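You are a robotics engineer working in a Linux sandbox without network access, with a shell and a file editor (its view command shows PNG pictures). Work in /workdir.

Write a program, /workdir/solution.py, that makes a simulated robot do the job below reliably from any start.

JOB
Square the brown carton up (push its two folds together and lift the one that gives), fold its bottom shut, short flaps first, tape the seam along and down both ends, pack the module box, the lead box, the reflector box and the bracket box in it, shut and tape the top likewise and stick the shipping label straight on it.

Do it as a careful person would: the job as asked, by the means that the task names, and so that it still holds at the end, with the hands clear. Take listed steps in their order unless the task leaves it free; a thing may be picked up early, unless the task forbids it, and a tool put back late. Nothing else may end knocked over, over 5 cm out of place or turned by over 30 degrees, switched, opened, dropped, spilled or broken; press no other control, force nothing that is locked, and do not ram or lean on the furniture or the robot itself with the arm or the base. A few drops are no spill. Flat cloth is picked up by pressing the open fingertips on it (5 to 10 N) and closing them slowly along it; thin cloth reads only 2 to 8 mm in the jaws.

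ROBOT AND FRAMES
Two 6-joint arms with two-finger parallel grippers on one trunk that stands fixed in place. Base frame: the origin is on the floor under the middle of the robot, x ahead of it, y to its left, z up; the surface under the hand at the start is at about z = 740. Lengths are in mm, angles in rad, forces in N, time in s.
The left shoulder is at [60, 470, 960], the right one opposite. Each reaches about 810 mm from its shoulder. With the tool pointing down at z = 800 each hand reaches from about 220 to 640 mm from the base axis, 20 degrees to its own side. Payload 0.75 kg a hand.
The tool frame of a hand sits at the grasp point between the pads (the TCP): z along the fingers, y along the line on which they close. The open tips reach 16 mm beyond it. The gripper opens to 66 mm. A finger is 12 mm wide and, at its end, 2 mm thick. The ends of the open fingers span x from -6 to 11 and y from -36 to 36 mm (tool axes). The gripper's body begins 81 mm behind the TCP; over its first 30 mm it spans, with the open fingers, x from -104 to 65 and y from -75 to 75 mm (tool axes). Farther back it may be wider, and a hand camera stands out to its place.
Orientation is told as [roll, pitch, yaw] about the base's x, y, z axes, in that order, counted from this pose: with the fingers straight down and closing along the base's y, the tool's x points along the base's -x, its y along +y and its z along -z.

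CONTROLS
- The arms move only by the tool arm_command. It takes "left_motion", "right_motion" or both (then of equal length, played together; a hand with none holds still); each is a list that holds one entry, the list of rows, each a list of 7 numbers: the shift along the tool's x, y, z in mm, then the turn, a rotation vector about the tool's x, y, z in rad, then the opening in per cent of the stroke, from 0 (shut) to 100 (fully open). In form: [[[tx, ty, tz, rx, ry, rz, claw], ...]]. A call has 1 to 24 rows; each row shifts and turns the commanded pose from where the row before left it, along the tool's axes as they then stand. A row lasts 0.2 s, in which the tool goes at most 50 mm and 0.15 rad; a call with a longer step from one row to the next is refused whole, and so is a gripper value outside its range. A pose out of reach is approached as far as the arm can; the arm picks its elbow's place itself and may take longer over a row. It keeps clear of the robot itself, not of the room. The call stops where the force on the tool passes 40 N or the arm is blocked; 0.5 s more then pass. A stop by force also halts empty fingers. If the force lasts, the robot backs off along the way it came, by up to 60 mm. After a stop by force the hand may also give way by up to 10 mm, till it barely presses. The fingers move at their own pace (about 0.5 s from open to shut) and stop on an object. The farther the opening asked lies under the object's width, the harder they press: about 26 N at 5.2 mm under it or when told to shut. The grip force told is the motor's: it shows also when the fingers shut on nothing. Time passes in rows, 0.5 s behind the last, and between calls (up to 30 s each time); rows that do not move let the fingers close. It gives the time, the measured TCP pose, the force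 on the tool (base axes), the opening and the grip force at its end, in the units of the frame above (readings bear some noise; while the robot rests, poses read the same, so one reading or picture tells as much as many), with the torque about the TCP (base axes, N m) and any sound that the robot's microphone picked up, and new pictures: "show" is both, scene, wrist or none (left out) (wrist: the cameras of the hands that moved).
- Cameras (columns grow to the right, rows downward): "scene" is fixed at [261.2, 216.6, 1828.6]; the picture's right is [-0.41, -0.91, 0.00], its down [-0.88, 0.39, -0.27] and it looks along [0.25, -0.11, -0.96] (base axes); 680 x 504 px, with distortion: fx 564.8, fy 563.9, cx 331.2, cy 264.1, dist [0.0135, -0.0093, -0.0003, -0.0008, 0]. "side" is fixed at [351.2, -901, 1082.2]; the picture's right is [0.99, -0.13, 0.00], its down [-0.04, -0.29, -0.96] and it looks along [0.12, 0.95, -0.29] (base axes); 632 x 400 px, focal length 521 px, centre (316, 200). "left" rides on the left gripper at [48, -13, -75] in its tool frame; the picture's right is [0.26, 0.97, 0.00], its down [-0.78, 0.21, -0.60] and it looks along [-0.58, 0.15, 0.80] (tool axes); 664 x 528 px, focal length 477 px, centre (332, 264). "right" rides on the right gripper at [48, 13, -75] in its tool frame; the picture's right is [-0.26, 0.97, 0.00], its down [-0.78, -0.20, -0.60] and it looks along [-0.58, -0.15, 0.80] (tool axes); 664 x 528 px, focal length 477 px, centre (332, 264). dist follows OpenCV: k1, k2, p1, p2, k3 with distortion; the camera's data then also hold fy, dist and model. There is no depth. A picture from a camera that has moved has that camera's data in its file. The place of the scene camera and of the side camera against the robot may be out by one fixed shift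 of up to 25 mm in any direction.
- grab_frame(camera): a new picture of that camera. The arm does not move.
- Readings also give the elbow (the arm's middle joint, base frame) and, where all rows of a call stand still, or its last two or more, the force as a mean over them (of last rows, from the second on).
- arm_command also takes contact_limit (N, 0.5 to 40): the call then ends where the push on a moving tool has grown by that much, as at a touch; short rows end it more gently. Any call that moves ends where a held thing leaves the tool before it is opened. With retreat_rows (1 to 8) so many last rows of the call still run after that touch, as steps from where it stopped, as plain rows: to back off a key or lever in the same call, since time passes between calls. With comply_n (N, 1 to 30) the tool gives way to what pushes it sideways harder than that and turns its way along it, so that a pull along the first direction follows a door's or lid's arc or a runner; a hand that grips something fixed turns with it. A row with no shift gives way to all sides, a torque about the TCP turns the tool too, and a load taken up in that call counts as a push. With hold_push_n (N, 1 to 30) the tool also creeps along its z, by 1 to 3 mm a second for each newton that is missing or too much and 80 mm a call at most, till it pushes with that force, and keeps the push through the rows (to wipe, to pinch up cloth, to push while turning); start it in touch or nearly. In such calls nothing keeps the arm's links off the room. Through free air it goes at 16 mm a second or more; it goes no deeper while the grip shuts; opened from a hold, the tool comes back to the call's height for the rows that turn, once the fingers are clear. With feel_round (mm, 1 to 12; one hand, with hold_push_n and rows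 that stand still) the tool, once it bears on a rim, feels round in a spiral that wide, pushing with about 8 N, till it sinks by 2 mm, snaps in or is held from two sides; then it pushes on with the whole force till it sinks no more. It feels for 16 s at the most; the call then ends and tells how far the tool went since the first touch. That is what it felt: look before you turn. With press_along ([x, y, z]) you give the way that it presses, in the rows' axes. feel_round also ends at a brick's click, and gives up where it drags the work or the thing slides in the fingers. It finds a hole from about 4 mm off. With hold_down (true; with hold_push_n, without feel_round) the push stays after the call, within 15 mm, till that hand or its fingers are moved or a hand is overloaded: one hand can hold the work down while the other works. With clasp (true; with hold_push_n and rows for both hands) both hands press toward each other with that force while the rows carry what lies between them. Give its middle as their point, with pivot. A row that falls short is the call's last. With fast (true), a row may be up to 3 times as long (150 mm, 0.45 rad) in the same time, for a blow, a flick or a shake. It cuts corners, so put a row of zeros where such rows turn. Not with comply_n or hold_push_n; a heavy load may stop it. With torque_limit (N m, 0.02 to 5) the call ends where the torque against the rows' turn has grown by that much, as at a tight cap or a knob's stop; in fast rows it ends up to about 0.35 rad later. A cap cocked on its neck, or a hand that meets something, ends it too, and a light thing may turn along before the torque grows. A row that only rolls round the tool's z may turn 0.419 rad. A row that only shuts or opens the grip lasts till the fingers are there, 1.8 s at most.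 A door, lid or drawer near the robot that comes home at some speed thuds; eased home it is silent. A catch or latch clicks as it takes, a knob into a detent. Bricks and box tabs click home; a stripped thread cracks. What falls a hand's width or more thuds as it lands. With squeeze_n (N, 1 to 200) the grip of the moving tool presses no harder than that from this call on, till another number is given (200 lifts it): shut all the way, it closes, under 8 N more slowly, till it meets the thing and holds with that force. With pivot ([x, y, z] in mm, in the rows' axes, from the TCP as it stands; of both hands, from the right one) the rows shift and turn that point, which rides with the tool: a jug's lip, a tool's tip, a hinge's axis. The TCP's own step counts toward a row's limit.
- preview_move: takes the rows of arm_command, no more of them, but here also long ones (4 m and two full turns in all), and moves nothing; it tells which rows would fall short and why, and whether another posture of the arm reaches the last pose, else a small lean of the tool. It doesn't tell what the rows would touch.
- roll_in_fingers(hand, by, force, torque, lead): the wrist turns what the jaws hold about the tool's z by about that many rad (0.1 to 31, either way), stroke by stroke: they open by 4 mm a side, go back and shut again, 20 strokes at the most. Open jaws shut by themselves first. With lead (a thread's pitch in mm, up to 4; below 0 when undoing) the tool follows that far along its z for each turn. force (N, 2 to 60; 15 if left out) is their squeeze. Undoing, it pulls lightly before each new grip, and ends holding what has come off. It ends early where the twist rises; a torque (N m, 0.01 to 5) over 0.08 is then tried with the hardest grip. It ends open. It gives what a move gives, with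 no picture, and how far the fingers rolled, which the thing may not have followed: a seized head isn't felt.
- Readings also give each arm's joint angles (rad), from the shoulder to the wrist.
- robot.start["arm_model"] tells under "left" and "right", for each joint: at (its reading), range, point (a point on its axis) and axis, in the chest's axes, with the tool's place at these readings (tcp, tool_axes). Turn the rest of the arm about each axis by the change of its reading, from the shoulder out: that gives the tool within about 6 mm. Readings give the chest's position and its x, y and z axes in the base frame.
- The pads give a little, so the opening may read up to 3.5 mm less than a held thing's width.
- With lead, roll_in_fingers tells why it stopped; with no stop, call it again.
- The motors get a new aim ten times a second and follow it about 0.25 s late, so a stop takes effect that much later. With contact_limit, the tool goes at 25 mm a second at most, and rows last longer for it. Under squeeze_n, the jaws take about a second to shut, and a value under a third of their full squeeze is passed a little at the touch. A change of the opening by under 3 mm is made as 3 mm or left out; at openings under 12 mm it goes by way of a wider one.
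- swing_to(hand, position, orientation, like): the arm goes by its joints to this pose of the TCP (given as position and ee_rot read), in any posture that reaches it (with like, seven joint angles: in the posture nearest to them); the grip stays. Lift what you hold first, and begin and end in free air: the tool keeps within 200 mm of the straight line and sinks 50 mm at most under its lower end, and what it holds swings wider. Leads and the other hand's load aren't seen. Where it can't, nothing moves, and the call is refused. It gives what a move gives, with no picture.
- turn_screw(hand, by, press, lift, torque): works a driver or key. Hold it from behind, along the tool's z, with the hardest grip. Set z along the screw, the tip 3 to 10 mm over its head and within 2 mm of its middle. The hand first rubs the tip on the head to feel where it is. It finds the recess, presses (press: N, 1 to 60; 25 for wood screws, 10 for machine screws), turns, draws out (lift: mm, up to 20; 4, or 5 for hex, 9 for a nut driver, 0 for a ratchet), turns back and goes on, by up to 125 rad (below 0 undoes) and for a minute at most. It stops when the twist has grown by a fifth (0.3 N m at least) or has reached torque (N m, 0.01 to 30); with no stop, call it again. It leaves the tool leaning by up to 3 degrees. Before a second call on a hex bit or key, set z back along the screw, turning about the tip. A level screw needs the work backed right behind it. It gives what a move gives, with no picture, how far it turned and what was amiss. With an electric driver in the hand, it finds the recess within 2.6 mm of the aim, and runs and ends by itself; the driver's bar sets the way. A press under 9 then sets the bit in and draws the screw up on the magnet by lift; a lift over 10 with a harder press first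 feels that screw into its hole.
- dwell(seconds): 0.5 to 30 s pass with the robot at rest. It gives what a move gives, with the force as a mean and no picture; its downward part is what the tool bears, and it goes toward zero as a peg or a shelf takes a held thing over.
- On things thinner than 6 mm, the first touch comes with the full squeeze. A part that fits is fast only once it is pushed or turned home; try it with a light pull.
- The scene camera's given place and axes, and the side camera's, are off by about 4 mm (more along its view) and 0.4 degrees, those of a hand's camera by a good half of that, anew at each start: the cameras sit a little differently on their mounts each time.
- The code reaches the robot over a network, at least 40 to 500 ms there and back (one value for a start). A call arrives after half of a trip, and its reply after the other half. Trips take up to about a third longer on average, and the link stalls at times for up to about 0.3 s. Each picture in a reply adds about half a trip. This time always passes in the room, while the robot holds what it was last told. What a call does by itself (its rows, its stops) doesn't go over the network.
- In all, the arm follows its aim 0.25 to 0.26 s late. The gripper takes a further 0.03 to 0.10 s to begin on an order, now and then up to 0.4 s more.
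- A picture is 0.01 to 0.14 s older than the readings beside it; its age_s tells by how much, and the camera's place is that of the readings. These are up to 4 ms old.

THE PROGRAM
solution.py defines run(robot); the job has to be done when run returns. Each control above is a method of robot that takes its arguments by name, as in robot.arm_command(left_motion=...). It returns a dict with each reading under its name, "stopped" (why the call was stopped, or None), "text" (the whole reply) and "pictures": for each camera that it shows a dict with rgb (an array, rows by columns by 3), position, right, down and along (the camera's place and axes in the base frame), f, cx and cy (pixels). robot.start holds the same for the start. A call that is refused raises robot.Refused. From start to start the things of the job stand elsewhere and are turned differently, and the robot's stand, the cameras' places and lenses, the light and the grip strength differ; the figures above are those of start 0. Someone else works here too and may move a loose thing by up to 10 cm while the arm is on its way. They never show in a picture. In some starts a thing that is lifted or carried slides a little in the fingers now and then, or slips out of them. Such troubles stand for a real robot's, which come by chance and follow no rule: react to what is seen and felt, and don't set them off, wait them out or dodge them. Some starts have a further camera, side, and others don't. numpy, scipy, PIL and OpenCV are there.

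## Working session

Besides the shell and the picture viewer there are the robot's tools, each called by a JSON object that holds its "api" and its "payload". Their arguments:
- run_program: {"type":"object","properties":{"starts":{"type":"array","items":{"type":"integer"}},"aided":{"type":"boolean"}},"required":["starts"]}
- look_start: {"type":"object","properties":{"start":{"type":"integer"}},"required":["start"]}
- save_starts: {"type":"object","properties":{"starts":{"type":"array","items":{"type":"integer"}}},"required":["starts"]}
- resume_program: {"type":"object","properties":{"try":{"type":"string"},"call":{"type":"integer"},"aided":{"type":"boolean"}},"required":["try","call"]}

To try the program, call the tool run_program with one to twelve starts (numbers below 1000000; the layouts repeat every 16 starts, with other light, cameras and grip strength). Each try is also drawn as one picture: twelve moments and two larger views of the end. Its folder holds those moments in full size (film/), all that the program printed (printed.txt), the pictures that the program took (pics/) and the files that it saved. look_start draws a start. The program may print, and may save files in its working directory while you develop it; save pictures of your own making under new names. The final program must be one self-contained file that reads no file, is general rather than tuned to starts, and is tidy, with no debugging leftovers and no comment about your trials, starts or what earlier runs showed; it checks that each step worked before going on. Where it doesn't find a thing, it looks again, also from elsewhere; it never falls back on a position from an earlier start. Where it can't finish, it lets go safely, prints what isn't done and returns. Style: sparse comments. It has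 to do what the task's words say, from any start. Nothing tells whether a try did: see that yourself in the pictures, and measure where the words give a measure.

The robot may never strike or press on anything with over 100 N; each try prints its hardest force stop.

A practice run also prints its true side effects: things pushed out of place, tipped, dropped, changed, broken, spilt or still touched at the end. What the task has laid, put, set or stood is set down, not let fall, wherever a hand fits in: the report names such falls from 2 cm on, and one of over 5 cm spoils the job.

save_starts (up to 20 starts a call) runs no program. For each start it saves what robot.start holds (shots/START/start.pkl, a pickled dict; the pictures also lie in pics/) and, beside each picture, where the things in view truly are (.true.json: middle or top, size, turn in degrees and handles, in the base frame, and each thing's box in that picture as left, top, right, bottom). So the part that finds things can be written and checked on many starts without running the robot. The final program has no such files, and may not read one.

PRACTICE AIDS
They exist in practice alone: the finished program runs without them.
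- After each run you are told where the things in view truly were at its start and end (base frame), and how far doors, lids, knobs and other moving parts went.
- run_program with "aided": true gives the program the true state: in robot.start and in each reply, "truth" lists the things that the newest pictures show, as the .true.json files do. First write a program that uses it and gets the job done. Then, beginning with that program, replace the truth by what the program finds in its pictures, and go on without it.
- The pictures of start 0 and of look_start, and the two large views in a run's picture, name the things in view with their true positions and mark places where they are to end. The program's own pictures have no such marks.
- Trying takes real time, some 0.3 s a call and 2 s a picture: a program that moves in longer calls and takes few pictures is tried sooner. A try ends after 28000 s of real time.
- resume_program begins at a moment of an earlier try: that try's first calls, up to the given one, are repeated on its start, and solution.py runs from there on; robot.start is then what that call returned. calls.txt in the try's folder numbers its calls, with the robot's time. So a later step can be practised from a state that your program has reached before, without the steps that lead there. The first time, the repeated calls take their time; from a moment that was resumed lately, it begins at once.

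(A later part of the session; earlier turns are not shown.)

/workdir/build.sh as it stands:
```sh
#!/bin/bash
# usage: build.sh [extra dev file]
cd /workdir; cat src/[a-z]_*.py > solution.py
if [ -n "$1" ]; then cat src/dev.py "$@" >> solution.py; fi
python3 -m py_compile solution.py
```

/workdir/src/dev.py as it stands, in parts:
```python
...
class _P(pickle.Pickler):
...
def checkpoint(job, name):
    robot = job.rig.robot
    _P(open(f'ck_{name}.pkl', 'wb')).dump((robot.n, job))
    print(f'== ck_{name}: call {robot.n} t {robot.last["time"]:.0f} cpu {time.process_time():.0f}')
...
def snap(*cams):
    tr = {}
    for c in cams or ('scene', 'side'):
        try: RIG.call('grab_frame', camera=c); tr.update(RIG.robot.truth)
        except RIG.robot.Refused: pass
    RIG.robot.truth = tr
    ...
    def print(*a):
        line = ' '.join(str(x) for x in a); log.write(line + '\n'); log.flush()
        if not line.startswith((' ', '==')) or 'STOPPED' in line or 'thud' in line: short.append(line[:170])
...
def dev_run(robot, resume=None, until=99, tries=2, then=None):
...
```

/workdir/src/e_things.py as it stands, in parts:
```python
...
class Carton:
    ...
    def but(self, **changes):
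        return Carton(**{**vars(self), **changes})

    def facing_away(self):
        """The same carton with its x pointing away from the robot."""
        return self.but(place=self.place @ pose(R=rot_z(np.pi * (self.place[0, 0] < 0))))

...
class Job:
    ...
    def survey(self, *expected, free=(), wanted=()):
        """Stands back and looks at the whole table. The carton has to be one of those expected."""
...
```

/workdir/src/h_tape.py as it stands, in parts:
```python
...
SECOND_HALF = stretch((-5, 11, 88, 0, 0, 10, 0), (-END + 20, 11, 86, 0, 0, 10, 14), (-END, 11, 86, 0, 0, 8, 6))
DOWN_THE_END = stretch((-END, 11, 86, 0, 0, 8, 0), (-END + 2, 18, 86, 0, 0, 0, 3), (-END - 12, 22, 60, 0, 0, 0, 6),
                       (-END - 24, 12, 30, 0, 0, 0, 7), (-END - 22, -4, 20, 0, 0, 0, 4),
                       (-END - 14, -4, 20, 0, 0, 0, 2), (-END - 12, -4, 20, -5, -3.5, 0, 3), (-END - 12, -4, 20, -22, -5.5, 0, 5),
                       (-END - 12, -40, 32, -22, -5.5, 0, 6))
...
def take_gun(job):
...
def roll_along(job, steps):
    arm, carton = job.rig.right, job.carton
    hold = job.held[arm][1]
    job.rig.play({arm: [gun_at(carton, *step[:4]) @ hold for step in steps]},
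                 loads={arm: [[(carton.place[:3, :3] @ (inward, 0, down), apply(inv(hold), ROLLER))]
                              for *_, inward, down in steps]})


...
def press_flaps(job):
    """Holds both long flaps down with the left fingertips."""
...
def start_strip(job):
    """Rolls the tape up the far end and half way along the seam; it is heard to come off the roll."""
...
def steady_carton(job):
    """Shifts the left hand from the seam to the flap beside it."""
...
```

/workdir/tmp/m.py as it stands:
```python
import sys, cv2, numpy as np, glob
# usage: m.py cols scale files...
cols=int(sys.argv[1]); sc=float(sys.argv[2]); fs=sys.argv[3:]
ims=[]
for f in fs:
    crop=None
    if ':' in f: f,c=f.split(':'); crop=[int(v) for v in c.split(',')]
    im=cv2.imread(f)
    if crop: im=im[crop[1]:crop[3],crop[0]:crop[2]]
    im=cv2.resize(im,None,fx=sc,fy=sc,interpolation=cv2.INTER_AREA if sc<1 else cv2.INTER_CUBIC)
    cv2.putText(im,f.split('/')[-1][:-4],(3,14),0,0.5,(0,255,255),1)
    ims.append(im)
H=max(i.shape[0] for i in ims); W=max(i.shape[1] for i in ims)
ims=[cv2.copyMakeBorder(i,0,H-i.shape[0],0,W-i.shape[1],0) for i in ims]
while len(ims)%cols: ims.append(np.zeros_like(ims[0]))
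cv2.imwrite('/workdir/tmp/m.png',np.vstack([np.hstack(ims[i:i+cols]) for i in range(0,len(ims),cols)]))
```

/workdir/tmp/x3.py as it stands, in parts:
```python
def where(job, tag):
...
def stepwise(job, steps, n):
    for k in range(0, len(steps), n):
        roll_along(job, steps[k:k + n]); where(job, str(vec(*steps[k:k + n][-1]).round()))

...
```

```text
truly, parts that move: brown carton left bottom flap turns from 90 (shut) to 0 (open) degrees: 0 at the start, 0 to 141.5 on the way, 90 at the end; brown carton back bottom flap turns from 90 (shut) to 0 (open) degrees: 0 at the start, -7.5 to 90.5 on the way, 90.3 at the end; brown carton left wall turns from 90 (shut) to 0 (open) degrees: 2 at the start, 2 to 114.8 on the way, 87.9 at the end; brown carton right bottom flap turns from 90 (shut) to 0 (open) degrees: -0 at the start, -0 to 140.1 on the way, 90 at the end; brown carton front bottom flap turns from 90 (shut) to 0 (open) degrees: 0 at the start, -0.4 to 90.5 on the way, 90.3 at the end; brown carton back wall turns from 90 (shut) to 0 (open) degrees: 178 at the start, 65.2 to 178 on the way, 92.1 at the end; brown carton left top flap turns from 90 (shut) to 0 (open) degrees: 0 at the start, -0.1 to 0 on the way, -0.1 at the end; brown carton right wall turns from 90 (shut) to 0 (open) degrees: 2 at the start, 2 to 114.8 on the way, 87.9 at the end
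tape seam: the tape does not run along the seam and down both ends
tape seam: the tape does not run along the seam and down both ends
tape seam: the tape does not run along the seam and down both ends
GAVE UP Failed('the tape does not run along the seam and down both ends') ['tape_seam:2347', 'check:22']
end [416] | true [([345.0, -78.0, 866.0], -30.0, 90)]

start 13: the program ran to its end; ended at 1023 s after 417 calls; force stops 0; side effects: none; picture: runs/094_start13/film.png
truly, at the start (base frame, mm): brown carton middle [425.0, 55.0, 742.0], turned -90.0 degrees; module box middle [305.0, 272.0, 758.0], turned -105.0 degrees; brown carton inside top [380.0, 55.0, 818.0], turned -90.0 degrees; lead box middle [445.0, 244.0, 755.0], turned 174.0 degrees; reflector box middle [401.0, 463.0, 751.0], turned 10.0 degrees; bracket box middle [419.0, -461.0, 756.0], turned 79.0 degrees; shipping label middle [555.0, 270.0, 815.0], turned -90.0 degrees; brown carton back bottom flap middle [336.0, -95.0, 751.0], turned to 0.0 degrees (shut 90.0, open 0.0); brown carton front bottom flap middle [336.0, 55.0, 742.0], turned to 0.0 degrees (shut 90.0, open 0.0); brown carton right bottom flap middle [340.0, -130.0, 744.0], turned to -0.0 degrees (shut 90.0, open 0.0); brown carton left bottom flap middle [340.0, 90.0, 748.0], turned to 0.0 degrees (shut 90.0, open 0.0); label feeder middle [581.0, 270.0, 777.0], turned -90.0 degrees; brown carton back wall middle [425.0, -95.0, 751.0], turned to 178.0 degrees (shut 90.0, open 0.0); brown carton right wall middle [425.0, -130.0, 744.0], turned to 2.0 degrees (shut 90.0, open 0.0); brown carton left wall middle [425.0, 90.0, 748.0], turned to 2.0 degrees (shut 90.0, open 0.0); brown carton back top flap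 middle [514.0, -95.0, 751.0], turned to 0.0 degrees (shut 90.0, open 0.0)
truly, at the end (base frame, mm): brown carton middle [341.0, -79.0, 866.0], turned -31.0 degrees; module box middle [305.0, 272.0, 758.0], turned -105.0 degrees; brown carton inside top [381.0, -14.0, 911.0], turned -31.0 degrees; lead box middle [445.0, 244.0, 755.0], turned 174.0 degrees; reflector box middle [401.0, 463.0, 751.0], turned 10.0 degrees; bracket box middle [419.0, -461.0, 756.0], turned 79.0 degrees; shipping label middle [555.0, 270.0, 815.0], turned -90.0 degrees
truly, parts that move: brown carton back bottom flap turns from 90 (shut) to 0 (open) degrees: 0 at the start, -7.9 to 90.5 on the way, 90.3 at the end; brown carton front bottom flap turns from 90 (shut) to 0 (open) degrees: 0 at the start, -0.7 to 90.6 on the way, 90.3 at the end; brown carton right bottom flap turns from 90 (shut) to 0 (open) degrees: -0 at the start, -0 to 140.7 on the way, 90 at the end; brown carton left bottom flap turns from 90 (shut) to 0 (open) degrees: 0 at the start, 0 to 142 on the way, 90 at the end; brown carton back wall turns from 90 (shut) to 0 (open) degrees: 178 at the start, 63.5 to 178 on the way, 91.9 at the end; brown carton right wall turns from 90 (shut) to 0 (open) degrees: 2 at the start, 2 to 116.5 on the way, 88.1 at the end; brown carton left wall turns from 90 (shut) to 0 (open) degrees: 2 at the start, 2 to 116.5 on the way, 88.1 at the end; brown carton back top flap turns from 90 (shut) to 0 (open) degrees: 0 at the start, -2.9 to 0.8 on the way, 0.1 at the end
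tape seam: the tape does not run along the seam and down both ends
tape seam: the tape does not run along the seam and down both ends
tape seam: the tape does not run along the seam and down both ends
GAVE UP Failed('the tape does not run along the seam and down both ends') ['tape_seam:2347', 'check:22']
end [417] | true [([341.0, -79.0, 866.0], -31.0, 90)]

start 14: the program ran to its end; ended at 1044 s after 419 calls; force stops 0; side effects: none; picture: runs/094_start14/film.png
truly, at the start (base frame, mm): brown carton middle [439.0, 115.0, 742.0], turned -90.0 degrees; module box middle [376.0, 404.0, 758.0], turned -98.0 degrees; brown carton inside top [395.0, 115.0, 818.0], turned -90.0 degrees; lead box middle [511.0, 316.0, 755.0], turned -26.0 degrees; reflector box middle [514.0, 432.0, 751.0], turned 161.0 degrees; bracket box middle [437.0, -406.0, 756.0], turned -1.0 degrees; shipping label middle [636.0, 352.0, 815.0], turned -113.0 degrees; brown carton back bottom flap middle [351.0, -35.0, 751.0], turned to 0.0 degrees (shut 90.0, open 0.0); brown carton right bottom flap middle [355.0, -71.0, 744.0], turned to -0.0 degrees (shut 90.0, open 0.0); brown carton back wall middle [440.0, -35.0, 751.0], turned to 178.0 degrees (shut 90.0, open 0.0); brown carton right wall middle [440.0, -70.0, 744.0], turned to 2.0 degrees (shut 90.0, open 0.0); brown carton front bottom flap middle [350.0, 114.0, 742.0], turned to 0.0 degrees (shut 90.0, open 0.0); brown carton back top flap middle [529.0, -35.0, 751.0], turned to 0.0 degrees (shut 90.0, open 0.0); brown carton right top flap middle [525.0, -70.0, 744.0], turned to -0.0 degrees (shut 90.0, open 0.0); brown carton left bottom flap middle [354.0, 150.0, 748.0], turned to 0.0 degrees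 (shut 90.0, open 0.0); label feeder middle [660.0, 341.0, 777.0], turned -113.0 degrees
truly, at the end (base frame, mm): brown carton middle [345.0, -73.0, 866.0], turned -37.0 degrees; module box middle [376.0, 404.0, 758.0], turned -98.0 degrees; brown carton inside top [391.0, -12.0, 911.0], turned -37.0 degrees; lead box middle [511.0, 316.0, 755.0], turned -26.0 degrees; reflector box middle [514.0, 432.0, 751.0], turned 161.0 degrees; bracket box middle [437.0, -406.0, 756.0], turned -1.0 degrees; shipping label middle [636.0, 352.0, 815.0], turned -113.0 degrees
truly, parts that move: brown carton back bottom flap turns from 90 (shut) to 0 (open) degrees: 0 at the start, -7.6 to 90.3 on the way, 90.3 at the end; brown carton right bottom flap turns from 90 (shut) to 0 (open) degrees: -0 at the start, -0 to 140.3 on the way, 90 at the end; brown carton back wall turns from 90 (shut) to 0 (open) degrees: 178 at the start, 66 to 178 on the way, 92.3 at the end; brown carton right wall turns from 90 (shut) to 0 (open) degrees: 2 at the start, 2 to 114 on the way, 87.7 at the end; brown carton front bottom flap turns from 90 (shut) to 0 (open) degrees: 0 at the start, -0.5 to 90.4 on the way, 90.3 at the end; brown carton back top flap turns from 90 (shut) to 0 (open) degrees: 0 at the start, -2.7 to 2.1 on the way, -0.7 at the end; brown carton right top flap turns from 90 (shut) to 0 (open) degrees: -0 at the start, -0 to -0 on the way, -0 at the end; brown carton left bottom flap turns from 90 (shut) to 0 (open) degrees: 0 at the start, 0 to 140.9 on the way, 90 at the end
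tape seam: the tape does not run along the seam and down both ends
tape seam: the tape does not run along the seam and down both ends
tape seam: the tape does not run along the seam and down both ends
GAVE UP Failed('the tape does not run along the seam and down both ends') ['tape_seam:2347', 'check:22']
end [419] | true [([345.0, -73.0, 866.0], -37.0, 90)]

start 15: the program ran to its end; ended at 2195 s after 924 calls; force stops 0; side effects: none; picture: runs/094_start15/film.png
truly, at the start (base frame, mm): brown carton middle [449.0, 54.0, 742.0], turned -92.0 degrees; module box middle [278.0, 418.0, 758.0], turned -91.0 degrees; brown carton inside top [404.0, 56.0, 818.0], turned -92.0 degrees; lead box middle [460.0, 279.0, 755.0], turned -127.0 degrees; reflector box middle [390.0, 435.0, 751.0], turned -119.0 degrees; bracket box middle [369.0, -460.0, 756.0], turned -141.0 degrees; shipping label middle [600.0, 267.0, 815.0], turned -97.0 degrees; label feeder middle [626.0, 264.0, 777.0], turned -97.0 degrees; brown carton back bottom flap middle [354.0, -92.0, 751.0], turned to 0.0 degrees (shut 90.0, open 0.0); brown carton right bottom flap middle [356.0, -128.0, 744.0], turned to -0.0 degrees (shut 90.0, open 0.0); brown carton front bottom flap middle [360.0, 57.0, 742.0], turned to 0.0 degrees (shut 90.0, open 0.0); brown carton back wall middle [443.0, -96.0, 751.0], turned to 178.0 degrees (shut 90.0, open 0.0); brown carton left wall middle [450.0, 89.0, 748.0], turned to 2.0 degrees (shut 90.0, open 0.0); brown carton left bottom flap middle [365.0, 92.0, 748.0], turned to 0.0 degrees (shut 90.0, open 0.0); brown carton left top flap middle [535.0, 86.0, 748.0], turned to 0.0 degrees (shut 90.0, open 0.0); brown carton back top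 flap middle [531.0, -99.0, 751.0], turned to 0.0 degrees (shut 90.0, open 0.0)
truly, at the end (base frame, mm): brown carton middle [356.0, -77.0, 792.0], turned 148.0 degrees; shipping label middle [600.0, 267.0, 815.0], turned -97.0 degrees
truly, parts that move: brown carton back bottom flap turns from 90 (shut) to 0 (open) degrees: 0 at the start, -8 to 90.3 on the way, 90 at the end; brown carton right bottom flap turns from 90 (shut) to 0 (open) degrees: -0 at the start, -0 to 141 on the way, 89.7 at the end; brown carton front bottom flap turns from 90 (shut) to 0 (open) degrees: 0 at the start, -0.6 to 90.3 on the way, 90 at the end; brown carton back wall turns from 90 (shut) to 0 (open) degrees: 178 at the start, 64.1 to 178 on the way, 90.2 at the end; brown carton left wall turns from 90 (shut) to 0 (open) degrees: 2 at the start, 2 to 115.9 on the way, 89.8 at the end; brown carton left bottom flap turns from 90 (shut) to 0 (open) degrees: 0 at the start, 0 to 141.8 on the way, 89.7 at the end; brown carton left top flap turns from 90 (shut) to 0 (open) degrees: 0 at the start, -0.2 to 136.8 on the way, 90 at the end; brown carton back top flap turns from 90 (shut) to 0 (open) degrees: 0 at the start, -99 to 90.5 on the way, 90.3 at the end
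tape seam: the tape does not run along the seam and down both ends
tape seam: the tape does not run along the seam and down both ends
pack: the fingers have not met the lead box
tape seam: the tape does not run along the seam and down both ends
tape seam: the tape does not run along the seam and down both ends
tape seam: the tape does not run along the seam and down both ends
GAVE UP Failed('the tape does not run along the seam and down both ends') ['tape_seam:2347', 'check:22']
end [924] | true [([356.0, -77.0, 792.0], 148.0, 90)]
```

```bash
cd /workdir; for n in 4 6 11 13 14 15 3 7 0; do echo "--- $n"; sed -n '/ck_06/,/ck_07/p' runs/094_start$n/log.txt | grep -E "heard|tape seam|ck_0" | sed 's/arm_command: heard: //; s/, rip//g; s/tape seam: the tape does not.*/FAIL/' | tr -s ' ' | tr '\n' ';' | cut -c1-420; echo; done; ls runs/094_start4/pics | tail -30 | grep png | tr '\n' ' '
```

```text
--- 4
== ck_06_fold_long_flaps: call 229 t 659 cpu 23; #258 rip; #259 rip; #260 rip; #261 rip; #272 rip; #274 rip, snap; #275 rip; #276 snap;FAIL; #316 rip; #317 rip; #318 rip; #319 rip; #330 rip; #332 rip, snap; #333 rip; #334 snap;FAIL; #374 rip; #375 rip; #377 rip; #388 rip; #390 rip, snap; #391 rip; #392 snap;FAIL;

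--- 6
== ck_06_fold_long_flaps: call 225 t 684 cpu 15; #252 rip; #253 rip; #255 rip; #266 rip; #268 snap; #269 rip; #270 snap;FAIL; #313 rip; #314 rip; #316 rip; #326 rip; #327 rip; #329 snap; #330 rip; #331 snap;FAIL; #371 rip; #372 rip; #374 rip; #385 rip; #387 snap; #388 rip; #389 snap;FAIL;

--- 11
== ck_06_fold_long_flaps: call 230 t 670 cpu 20; #259 rip; #260 rip; #262 rip; #273 rip; #275 rip, snap; #276 rip; #277 snap;FAIL; #317 rip; #318 rip; #320 rip; #331 rip; #333 rip, snap; #334 rip; #335 snap;FAIL; #375 rip; #376 rip; #378 rip; #389 rip; #391 rip, snap; #392 rip; #393 snap;FAIL;

--- 13
== ck_06_fold_long_flaps: call 230 t 658 cpu 19; #258 rip; #259 rip; #260 rip; #271 rip; #273 rip, snap; #274 rip; #275 snap;FAIL; #317 rip; #318 rip; #319 rip; #330 rip; #332 rip, snap; #333 rip; #334 snap;FAIL; #377 rip; #378 rip; #379 rip; #390 rip; #392 rip, snap; #393 rip; #394 snap;FAIL;

--- 14
== ck_06_fold_long_flaps: call 226 t 667 cpu 23; #256 rip; #258 rip; #271 rip; #273 snap; #274 rip; #275 snap;FAIL; #319 rip; #320 rip; #321 rip; #334 rip; #336 snap; #337 rip; #338 snap;FAIL; #378 rip; #379 rip; #381 rip; #394 rip; #396 snap; #397 rip; #398 snap;FAIL;

--- 15
== ck_06_fold_long_flaps: call 228 t 660 cpu 22; #256 rip; #258 rip; #269 rip; #271 rip, snap; #272 rip; #273 snap;FAIL; #315 rip; #317 rip; #319 rip; #328 rip; #330 rip, snap; #331 rip; #332 snap;FAIL; #373 rip; #374 rip; #376 rip; #377 rip; #387 rip; #389 rip; #390 rip; #391 snap;== ck_07_tape_seam: call 422 t 1032 cpu 28;

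--- 3
== ck_06_fold_long_flaps: call 289 t 752 cpu 30; #318 rip; #320 rip; #331 rip; #333 rip; #334 rip; #335 snap;== ck_07_tape_seam: call 368 t 896 cpu 33;

--- 7
== ck_06_fold_long_flaps: call 255 t 771 cpu 28; #282 rip; #283 rip; #285 rip; #287 rip; #296 rip; #298 rip; #300 snap;== ck_07_tape_seam: call 333 t 930 cpu 30;

--- 0
== ck_06_fold_long_flaps: call 259 t 760 cpu 36; #291 rip; #293 rip; #304 rip; #306 snap; #307 rip; #308 snap;tape seam: the right arm finds no free way;tape seam: the right arm finds no free way;tape seam: the right arm finds no free way;

290_scene.png 293_left.png 335_scene.png 336_scene.png 340_scene.png 350_scene.png 353_left.png 395_scene.png 396_scene.png 400_scene.png 410_scene.png 413_left.png 454_scene.png 455_scene.png 456_side.png 
```

```bash
cd /workdir && cat tmp/x3.py tmp/x1.py; head -c 600 runs/094_start13/calls.txt; sed -n '270,277p' runs/094_start13/calls.txt; python3 tmp/m.py 3 0.7 runs/094_start4/pics/456_side.png runs/094_start13/pics/$(ls runs/094_start13/pics | grep png | tail -1) runs/094_start6/pics/$(ls runs/094_start6/pics | grep png | tail -1) runs/094_start4/pics/335_scene.png runs/094_start4/pics/293_left.png runs/094_start4/pics/455_scene.png
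```

```text
def where(job, tag):
    snap('scene'); G = gun_true()
    if G is None: snap('side'); G = gun_true()
    if G is None: return print(tag, 'no truth')
    D = GUN_HOLD @ inv(RIG.right.place()) @ G; top = job.carton.top()
    t = RIG.robot.truth; C, _ = true_carton()
    if C is not None: job.true_top = pose((*C[:2, 3], top[2, 3]), top[:3, :3])
    L = inv(getattr(job, 'true_top', top)); hold = job.held[RIG.right][1]
    print(f'  {tag} [{RIG.robot.n}] pry {np.degrees(np.arctan2(D[1, 0], D[0, 0])):.1f} true roller', apply(L @ G, ROLLER).round(), 'by readings', apply(L @ RIG.right.place() @ inv(hold), ROLLER).round(), 'w', RIG.right.width, 'F', RIG.robot.last['right_contact_force'], RIG.heard[-20:]); RIG.heard = ''
def stepwise(job, steps, n):
    for k in range(0, len(steps), n):
        roll_along(job, steps[k:k + n]); where(job, str(vec(*steps[k:k + n][-1]).round()))

def probe(job):
    rig = job.rig; left, right = rig.arms
    job.survey(job.carton.but(long=50.0), free=('long',)); job.carton = job.carton.facing_away()
    take_gun(job); press_flaps(job)
    job.go(right, plan_track(job, job.carton, job.held[right][1])[1]); sight_roller(job)
    roll_along(job, UP_THE_END); where(job, 'wall top'); stepwise(job, FIRST_HALF[:24], 24); roll_along(job, FIRST_HALF[24:])
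    steady_carton(job); stepwise(job, SECOND_HALF, 21); roll_along(job, DOWN_THE_END[:16]); stepwise(job, DOWN_THE_END[16:], 15)
    stepwise(job, CUT, 13); snap('side'); snap('scene')
def gun_true():
    """The gun's true pose: from the truth's middle and handle, and the hand's closing line."""
    t = RIG.robot.truth.get('red tape gun')
    if not (t and t.get('handles')): return None
    P = RIG.right.place(); c = vec(*t['centre']); d = unit(c - t['handles'][0])
    y = -P[:3, 1] * np.sign(GUN_HOLD[1, 1]) * -1
    z = unit(np.cross(d, y)); y = np.cross(z, d)
    return pose(c, np.column_stack([d, y, z]) @ rot_z(-rad(10.3)))
def in_hand(tag, *cams):
    snap(*(cams or ('side',))); G = gun_true()
    if G is None: snap('scene'); G = gun_true()
    if G is None: return print(tag, 'no truth')
    D = GUN_HOLD @ inv(RIG.right.place()) @ G
    print(f'  {tag} [{RIG.robot.n}] twist {np.degrees(np.arctan2(-D[2, 0], D[0, 0])):.1f} pry {np.degrees(np.arctan2(D[1, 0], D[0, 0])):.1f} grip moved', apply(D, GUN_HOLD[:3, 3]) - GUN_HOLD[:3, 3], 'down', (-G[2, :3] * 100).round(), 'q', np.degrees(RIG.right.q).round())
    return G
1 2.1 s swing_to
2 5.2 s swing_to
3 5.3 s grab_frame
4 8.3 s swing_to
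5 9.4 s dwell
6 9.5 s grab_frame
7 11.9 s swing_to
8 13.0 s dwell
9 13.1 s grab_frame
10 15.4 s swing_to
11 16.5 s dwell
12 16.6 s grab_frame
13 19.4 s swing_to
14 20.5 s dwell
15 20.6 s grab_frame
16 22.7 s swing_to
17 23.8 s dwell
18 23.9 s grab_frame
19 25.9 s swing_to
20 27.0 s dwell
21 27.1 s grab_frame
22 28.9 s swing_to
23 30.1 s dwell
24 30.1 s grab_frame
25 32.9 s swing_to
26 34.0 s dwell
27 34.1 s grab_frame
28 37.9 s swing_to
29 38.0 s grab_frame
30 41.6 s swing_to
31 42.7 s dwell
32 42.8 s grab_frame
33 44.6 s sw270 729.1 s arm_command
271 733.9 s arm_command
272 738.7 s arm_command
273 742.9 s arm_command
274 746.2 s arm_command
275 749.5 s arm_command
276 751.7 s arm_command
277 753.4 s arm_command
```

View /workdir/tmp/m.png

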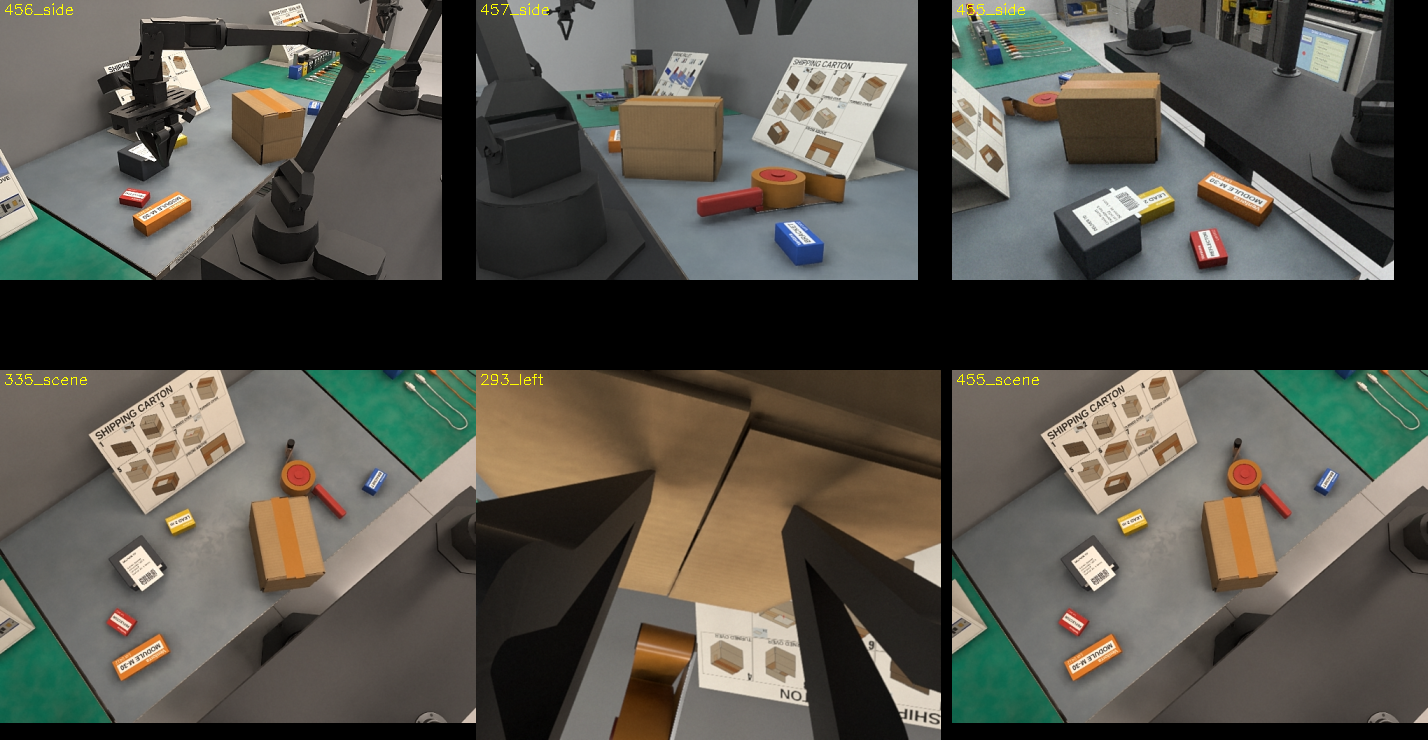

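```bash
cd /workdir && python3 tmp/m.py 2 3 runs/094_start4/pics/456_side.png:320,110,450,240 runs/094_start4/pics/335_scene.png:340,200,470,330 && cat > tmp/r.py <<'E'
def f(job):
    rig = job.rig; left, right = rig.arms
    job.survey(job.carton.but(long=50.0), free=('long',)); job.carton = job.carton.facing_away()
    take_gun(job); print('grip', RIG.robot.last['right_gripper_force']); press_flaps(job)
    start_strip(job); steady_carton(job); roll_along(job, SECOND_HALF[:15]); checkpoint(job, '06_mid')
    where(job, 'mid'); stepwise(job, SECOND_HALF[15:], 6); stepwise(job, DOWN_THE_END[:20], 10); stepwise(job, DOWN_THE_END[20:], 3)
    snap('side')
def run(robot): dev_run(robot, '094_start13/ck_06_fold_long_flaps.pkl', until=6, tries=1, then=f)
E
./build.sh tmp/x1.py tmp/x3.py tmp/r.py
```

```text
(no output)
```

View /workdir/tmp/m.png

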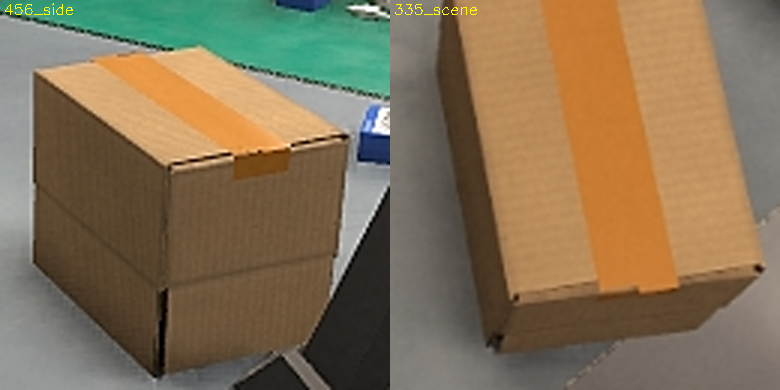

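{"api": "resume_program", "payload": {"try": "094_start13", "call": 230, "aided": true}}

```text
start 13: the program ran to its end; ended at 711 s after 36 calls; force stops 0; side effects: wp gun is still touched; wp carton front bottom is still touched; picture: runs/095_start13/film.png
truly, at the start (base frame, mm): brown carton middle [425.0, 55.0, 742.0], turned -90.0 degrees; module box middle [305.0, 272.0, 758.0], turned -105.0 degrees; brown carton inside top [380.0, 55.0, 818.0], turned -90.0 degrees; lead box middle [445.0, 244.0, 755.0], turned 174.0 degrees; reflector box middle [401.0, 463.0, 751.0], turned 10.0 degrees; bracket box middle [419.0, -461.0, 756.0], turned 79.0 degrees; shipping label middle [555.0, 270.0, 815.0], turned -90.0 degrees; brown carton back bottom flap middle [336.0, -95.0, 751.0], turned to 0.0 degrees (shut 90.0, open 0.0); brown carton front bottom flap middle [336.0, 55.0, 742.0], turned to 0.0 degrees (shut 90.0, open 0.0); brown carton right bottom flap middle [340.0, -130.0, 744.0], turned to -0.0 degrees (shut 90.0, open 0.0); brown carton left bottom flap middle [340.0, 90.0, 748.0], turned to 0.0 degrees (shut 90.0, open 0.0); label feeder middle [581.0, 270.0, 777.0], turned -90.0 degrees; brown carton back wall middle [425.0, -95.0, 751.0], turned to 178.0 degrees (shut 90.0, open 0.0); brown carton right wall middle [425.0, -130.0, 744.0], turned to 2.0 degrees (shut 90.0, open 0.0); brown carton left wall middle [425.0, 90.0, 748.0], turned to 2.0 degrees (shut 90.0, open 0.0); brown carton back top flap middle [514.0, -95.0, 751.0], turned to 0.0 degrees (shut 90.0, open 0.0)
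truly, at the end (base frame, mm): brown carton middle [290.0, -60.0, 866.0], turned -33.0 degrees; module box middle [305.0, 272.0, 758.0], turned -105.0 degrees; lead box middle [445.0, 244.0, 755.0], turned 174.0 degrees; reflector box middle [401.0, 463.0, 751.0], turned 10.0 degrees; bracket box middle [419.0, -461.0, 756.0], turned 79.0 degrees; shipping label middle [555.0, 270.0, 815.0], turned -90.0 degrees; brown carton front bottom flap middle [290.0, -60.0, 955.0], turned to 0.2 degrees (shut 90.0, open 0.0); red tape gun middle [584.0, -220.0, 1083.0], turned 154.0 degrees; brown carton left bottom flap middle [272.0, 11.0, 951.0], turned to -0.2 degrees (shut 90.0, open 0.0); brown carton back bottom flap middle [440.0, -42.0, 955.0], turned to 1.2 degrees (shut 90.0, open 0.0); brown carton back wall middle [441.0, -42.0, 867.0], turned to 141.8 degrees (shut 90.0, open 0.0); brown carton right bottom flap middle [458.0, -113.0, 951.0], turned to -1.0 degrees (shut 90.0, open 0.0); brown carton front top flap middle [289.0, -60.0, 777.0], turned to -0.9 degrees (shut 90.0, open 0.0); brown carton right wall middle [458.0, -112.0, 867.0], turned to 38.2 degrees (shut 90.0, open 0.0); brown carton back top flap middle [441.0, -42.0, 778.0], turned to 0.7 degrees (shut 90.0, open 0.0); brown carton right top flap middle [458.0, -113.0, 782.0], turned to -1.1 degrees (shut 90.0, open 0.0)
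truly, parts that move: brown carton back bottom flap turns from 90 (shut) to 0 (open) degrees: 0 at the start, -7.7 to 2.4 on the way, 1.2 at the end; brown carton front bottom flap turns from 90 (shut) to 0 (open) degrees: 0 at the start, -1.2 to 1.5 on the way, 0.2 at the end; brown carton right bottom flap turns from 90 (shut) to 0 (open) degrees: -0 at the start, -1.1 to 6 on the way, -1 at the end; brown carton left bottom flap turns from 90 (shut) to 0 (open) degrees: 0 at the start, -0.5 to 2.8 on the way, -0.2 at the end; brown carton back wall turns from 90 (shut) to 0 (open) degrees: 178 at the start, 81.2 to 178 on the way, 141.8 at the end; brown carton right wall turns from 90 (shut) to 0 (open) degrees: 2 at the start, 2 to 98.8 on the way, 38.2 at the end; brown carton left wall turns from 90 (shut) to 0 (open) degrees: 2 at the start, 2 to 98.8 on the way, 38.2 at the end; brown carton back top flap turns from 90 (shut) to 0 (open) degrees: 0 at the start, -1.5 to 3.2 on the way, 0.7 at the end
  survey [246] [ 390. -106.] az -29 177 th 90 short 88 long 42 | true [367. -57. 866.] az -30 axis [   0    0 -100] th 33 
  glance [251] | true [367. -58. 866.] az -30 axis [   0    0 -100] th 33 
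grip 32.7
  glance [261] | true [367. -58. 866.] az -30 axis [   0    0 -100] th 33 
GAVE UP Failed('the gun has slid in the fingers') ['start_strip:2261', 'sight_roller:2225', 'check:22']
== ck_failed: call 264 t 710 cpu 6
end [266] | true [365. -51. 867.] az -33 axis [   0    0 -100] th 38
```

```bash
cd /workdir && ls -d runs/06[0-3]* && ls runs/061_start13/*.pkl && grep "== ck_06" runs/061_start13/printed.txt; sed -i "s#094_start13/ck_06_fold_long_flaps.pkl#061_start13/ck_06_fold_long_flaps.pkl#; s#survey(job.carton.but(long=50.0), free=('long',))#survey(job.carton.but(long=50.0), free=('long',), wanted=['tape gun'])#" tmp/r.py; ./build.sh tmp/x1.py tmp/x3.py tmp/r.py
```

```text
runs/060_start13
runs/061_start13
runs/062_start13
runs/063_start13
runs/061_start13/ck_04_make_square.pkl
runs/061_start13/ck_05_fold_short_flaps.pkl
runs/061_start13/ck_06_fold_long_flaps.pkl
== ck_06_fold_long_flaps: call 253 t 693 cpu 20
```

{"api": "resume_program", "payload": {"try": "061_start13", "call": 253, "aided": true}}

```text
start 13: the program ran to its end; ended at 786 s after 62 calls; force stops 0; side effects: wp carton back bottom is still touched; wp gun is still touched; picture: runs/096_start13/film.png
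truly, at the start (base frame, mm): brown carton middle [425.0, 55.0, 742.0], turned -90.0 degrees; module box middle [305.0, 272.0, 758.0], turned -105.0 degrees; brown carton inside top [380.0, 55.0, 818.0], turned -90.0 degrees; lead box middle [445.0, 244.0, 755.0], turned 174.0 degrees; reflector box middle [401.0, 463.0, 751.0], turned 10.0 degrees; bracket box middle [419.0, -461.0, 756.0], turned 79.0 degrees; shipping label middle [555.0, 270.0, 815.0], turned -90.0 degrees; brown carton back bottom flap middle [336.0, -95.0, 751.0], turned to 0.0 degrees (shut 90.0, open 0.0); brown carton front bottom flap middle [336.0, 55.0, 742.0], turned to 0.0 degrees (shut 90.0, open 0.0); brown carton right bottom flap middle [340.0, -130.0, 744.0], turned to -0.0 degrees (shut 90.0, open 0.0); brown carton left bottom flap middle [340.0, 90.0, 748.0], turned to 0.0 degrees (shut 90.0, open 0.0); label feeder middle [581.0, 270.0, 777.0], turned -90.0 degrees; brown carton back wall middle [425.0, -95.0, 751.0], turned to 178.0 degrees (shut 90.0, open 0.0); brown carton right wall middle [425.0, -130.0, 744.0], turned to 2.0 degrees (shut 90.0, open 0.0); brown carton left wall middle [425.0, 90.0, 748.0], turned to 2.0 degrees (shut 90.0, open 0.0); brown carton back top flap middle [514.0, -95.0, 751.0], turned to 0.0 degrees (shut 90.0, open 0.0)
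truly, at the end (base frame, mm): brown carton middle [350.0, -76.0, 866.0], turned -38.0 degrees; module box middle [305.0, 272.0, 758.0], turned -105.0 degrees; brown carton inside top [397.0, -15.0, 911.0], turned -38.0 degrees; lead box middle [442.0, 315.0, 755.0], turned 178.0 degrees; reflector box middle [401.0, 463.0, 751.0], turned 10.0 degrees; bracket box middle [419.0, -461.0, 756.0], turned 79.0 degrees; shipping label middle [555.0, 270.0, 815.0], turned -90.0 degrees; brown carton back bottom flap middle [424.0, 13.0, 917.0], turned to 90.3 degrees (shut 90.0, open 0.0); brown carton back wall middle [447.0, 43.0, 866.0], turned to 91.7 degrees (shut 90.0, open 0.0); red tape gun middle [238.0, 115.0, 1009.0], turned -41.0 degrees; brown carton left bottom flap middle [339.0, 28.0, 913.0], turned to 90.0 degrees (shut 90.0, open 0.0); brown carton right bottom flap middle [457.0, -60.0, 913.0], turned to 90.0 degrees (shut 90.0, open 0.0); brown carton front bottom flap middle [373.0, -45.0, 917.0], turned to 90.3 degrees (shut 90.0, open 0.0); brown carton left wall middle [310.0, 52.0, 866.0], turned to 88.3 degrees (shut 90.0, open 0.0); brown carton right wall middle [487.0, -84.0, 866.0], turned to 88.3 degrees (shut 90.0, open 0.0); brown carton back top flap middle [447.0, 44.0, 778.0], turned to -0.5 degrees (shut 90.0, open 0.0)
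truly, parts that move: brown carton back bottom flap turns from 90 (shut) to 0 (open) degrees: 0 at the start, -8.1 to 90.4 on the way, 90.3 at the end; brown carton front bottom flap turns from 90 (shut) to 0 (open) degrees: 0 at the start, -0.3 to 90.4 on the way, 90.3 at the end; brown carton right bottom flap turns from 90 (shut) to 0 (open) degrees: -0 at the start, -0 to 138.3 on the way, 90 at the end; brown carton left bottom flap turns from 90 (shut) to 0 (open) degrees: 0 at the start, 0 to 142.8 on the way, 90 at the end; brown carton back wall turns from 90 (shut) to 0 (open) degrees: 178 at the start, 66.3 to 178 on the way, 91.7 at the end; brown carton right wall turns from 90 (shut) to 0 (open) degrees: 2 at the start, 2 to 113.7 on the way, 88.3 at the end; brown carton left wall turns from 90 (shut) to 0 (open) degrees: 2 at the start, 2 to 113.7 on the way, 88.3 at the end; brown carton back top flap turns from 90 (shut) to 0 (open) degrees: 0 at the start, -0.5 to 3.4 on the way, -0.5 at the end
  survey [260] [401. -13.] az -38 177 th 92 short 88 long 55 | true [([352.0, -74.0, 866.0], -38.0, 90)]
  glance [265] | true [400. -14. 866.] az -38 axis [   0    0 -100] th 88 bb=53 fb=53 lb=88 rb=88
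grip 32.3
  glance [276] | true [400. -14. 866.] az -38 axis [   0    0 -100] th 88 bb=53 fb=53 lb=88 rb=88
   #281 arm_command: heard: rip
   #282 arm_command: heard: rip
   #284 arm_command: heard: rip, rip, rip
   #295 arm_command: heard: rip, rip, rip
== ck_06_mid: call 295 t 769 cpu 2
  mid [296] pry -0.6 true roller [-90.   2.  11.] by readings [-90.   4.   9.] w 21.8 F [-0.8, -6.6, 6.9] heard: rip, rip, rip
   #297 arm_command: heard: rip
  [-113.   11.   86.    0.    0.    8.] [298] pry -0.9 true roller [-121.   -2.    4.] by readings [-120.    1.    2.] w 21.8 F [-4.6, -3.2, -1.4] heard: rip
  [-125.   22.   60.    0.    0.    0.] [300] pry -0.6 true roller [-127.   -0.   24.] by readings [-126.    2.   23.] w 21.8 F [-1.0, -10.3, -4.6] 
  [-136.    0.   22.    0.    0.    0.] [302] pry -0.5 true roller [-137.   -0.   -1.] by readings [-136.    2.    0.] w 21.8 F [1.0, -10.7, -2.8] 
  [-127.   -4.   20.    0.    0.    0.] [304] pry -0.1 true roller [-127.   -1.   -7.] by readings [-126.    3.   -7.] w 21.8 F [-2.2, 12.1, -7.0] 
   #305 arm_command: heard: rip
  [-125.   -4.   20.   -5.   -4.    0.] [306] pry -0.9 true roller [-112.   -1.   11.] by readings [-111.    4.   14.] w 21.8 F [0.2, 11.1, -6.7] heard: rip
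  [-125.   -4.   20.  -15.   -5.    0.] [308] pry -1.0 true roller [-97.  -2.  37.] by readings [-96.   4.  41.] w 21.8 F [0.4, -4.1, -1.5] 
   #309 arm_command: heard: snap
  [-125.  -10.   22.  -22.   -6.    0.] [310] pry -0.9 true roller [-87.   0.  49.] by readings [-85.   5.  53.] w 21.8 F [-1.0, 11.8, -8.2] heard: snap
  [-125.  -28.   28.  -22.   -6.    0.] [312] pry -1.0 true roller [-82.  -1.  28.] by readings [-80.   4.  32.] w 21.8 F [-1.0, 13.4, -7.6] 
  [-125.  -40.   32.  -22.   -6.    0.] [314] pry -0.6 true roller [-77.  -3.  16.] by readings [-75.   4.  17.] w 21.8 F [-1.4, 12.1, -8.7]
```

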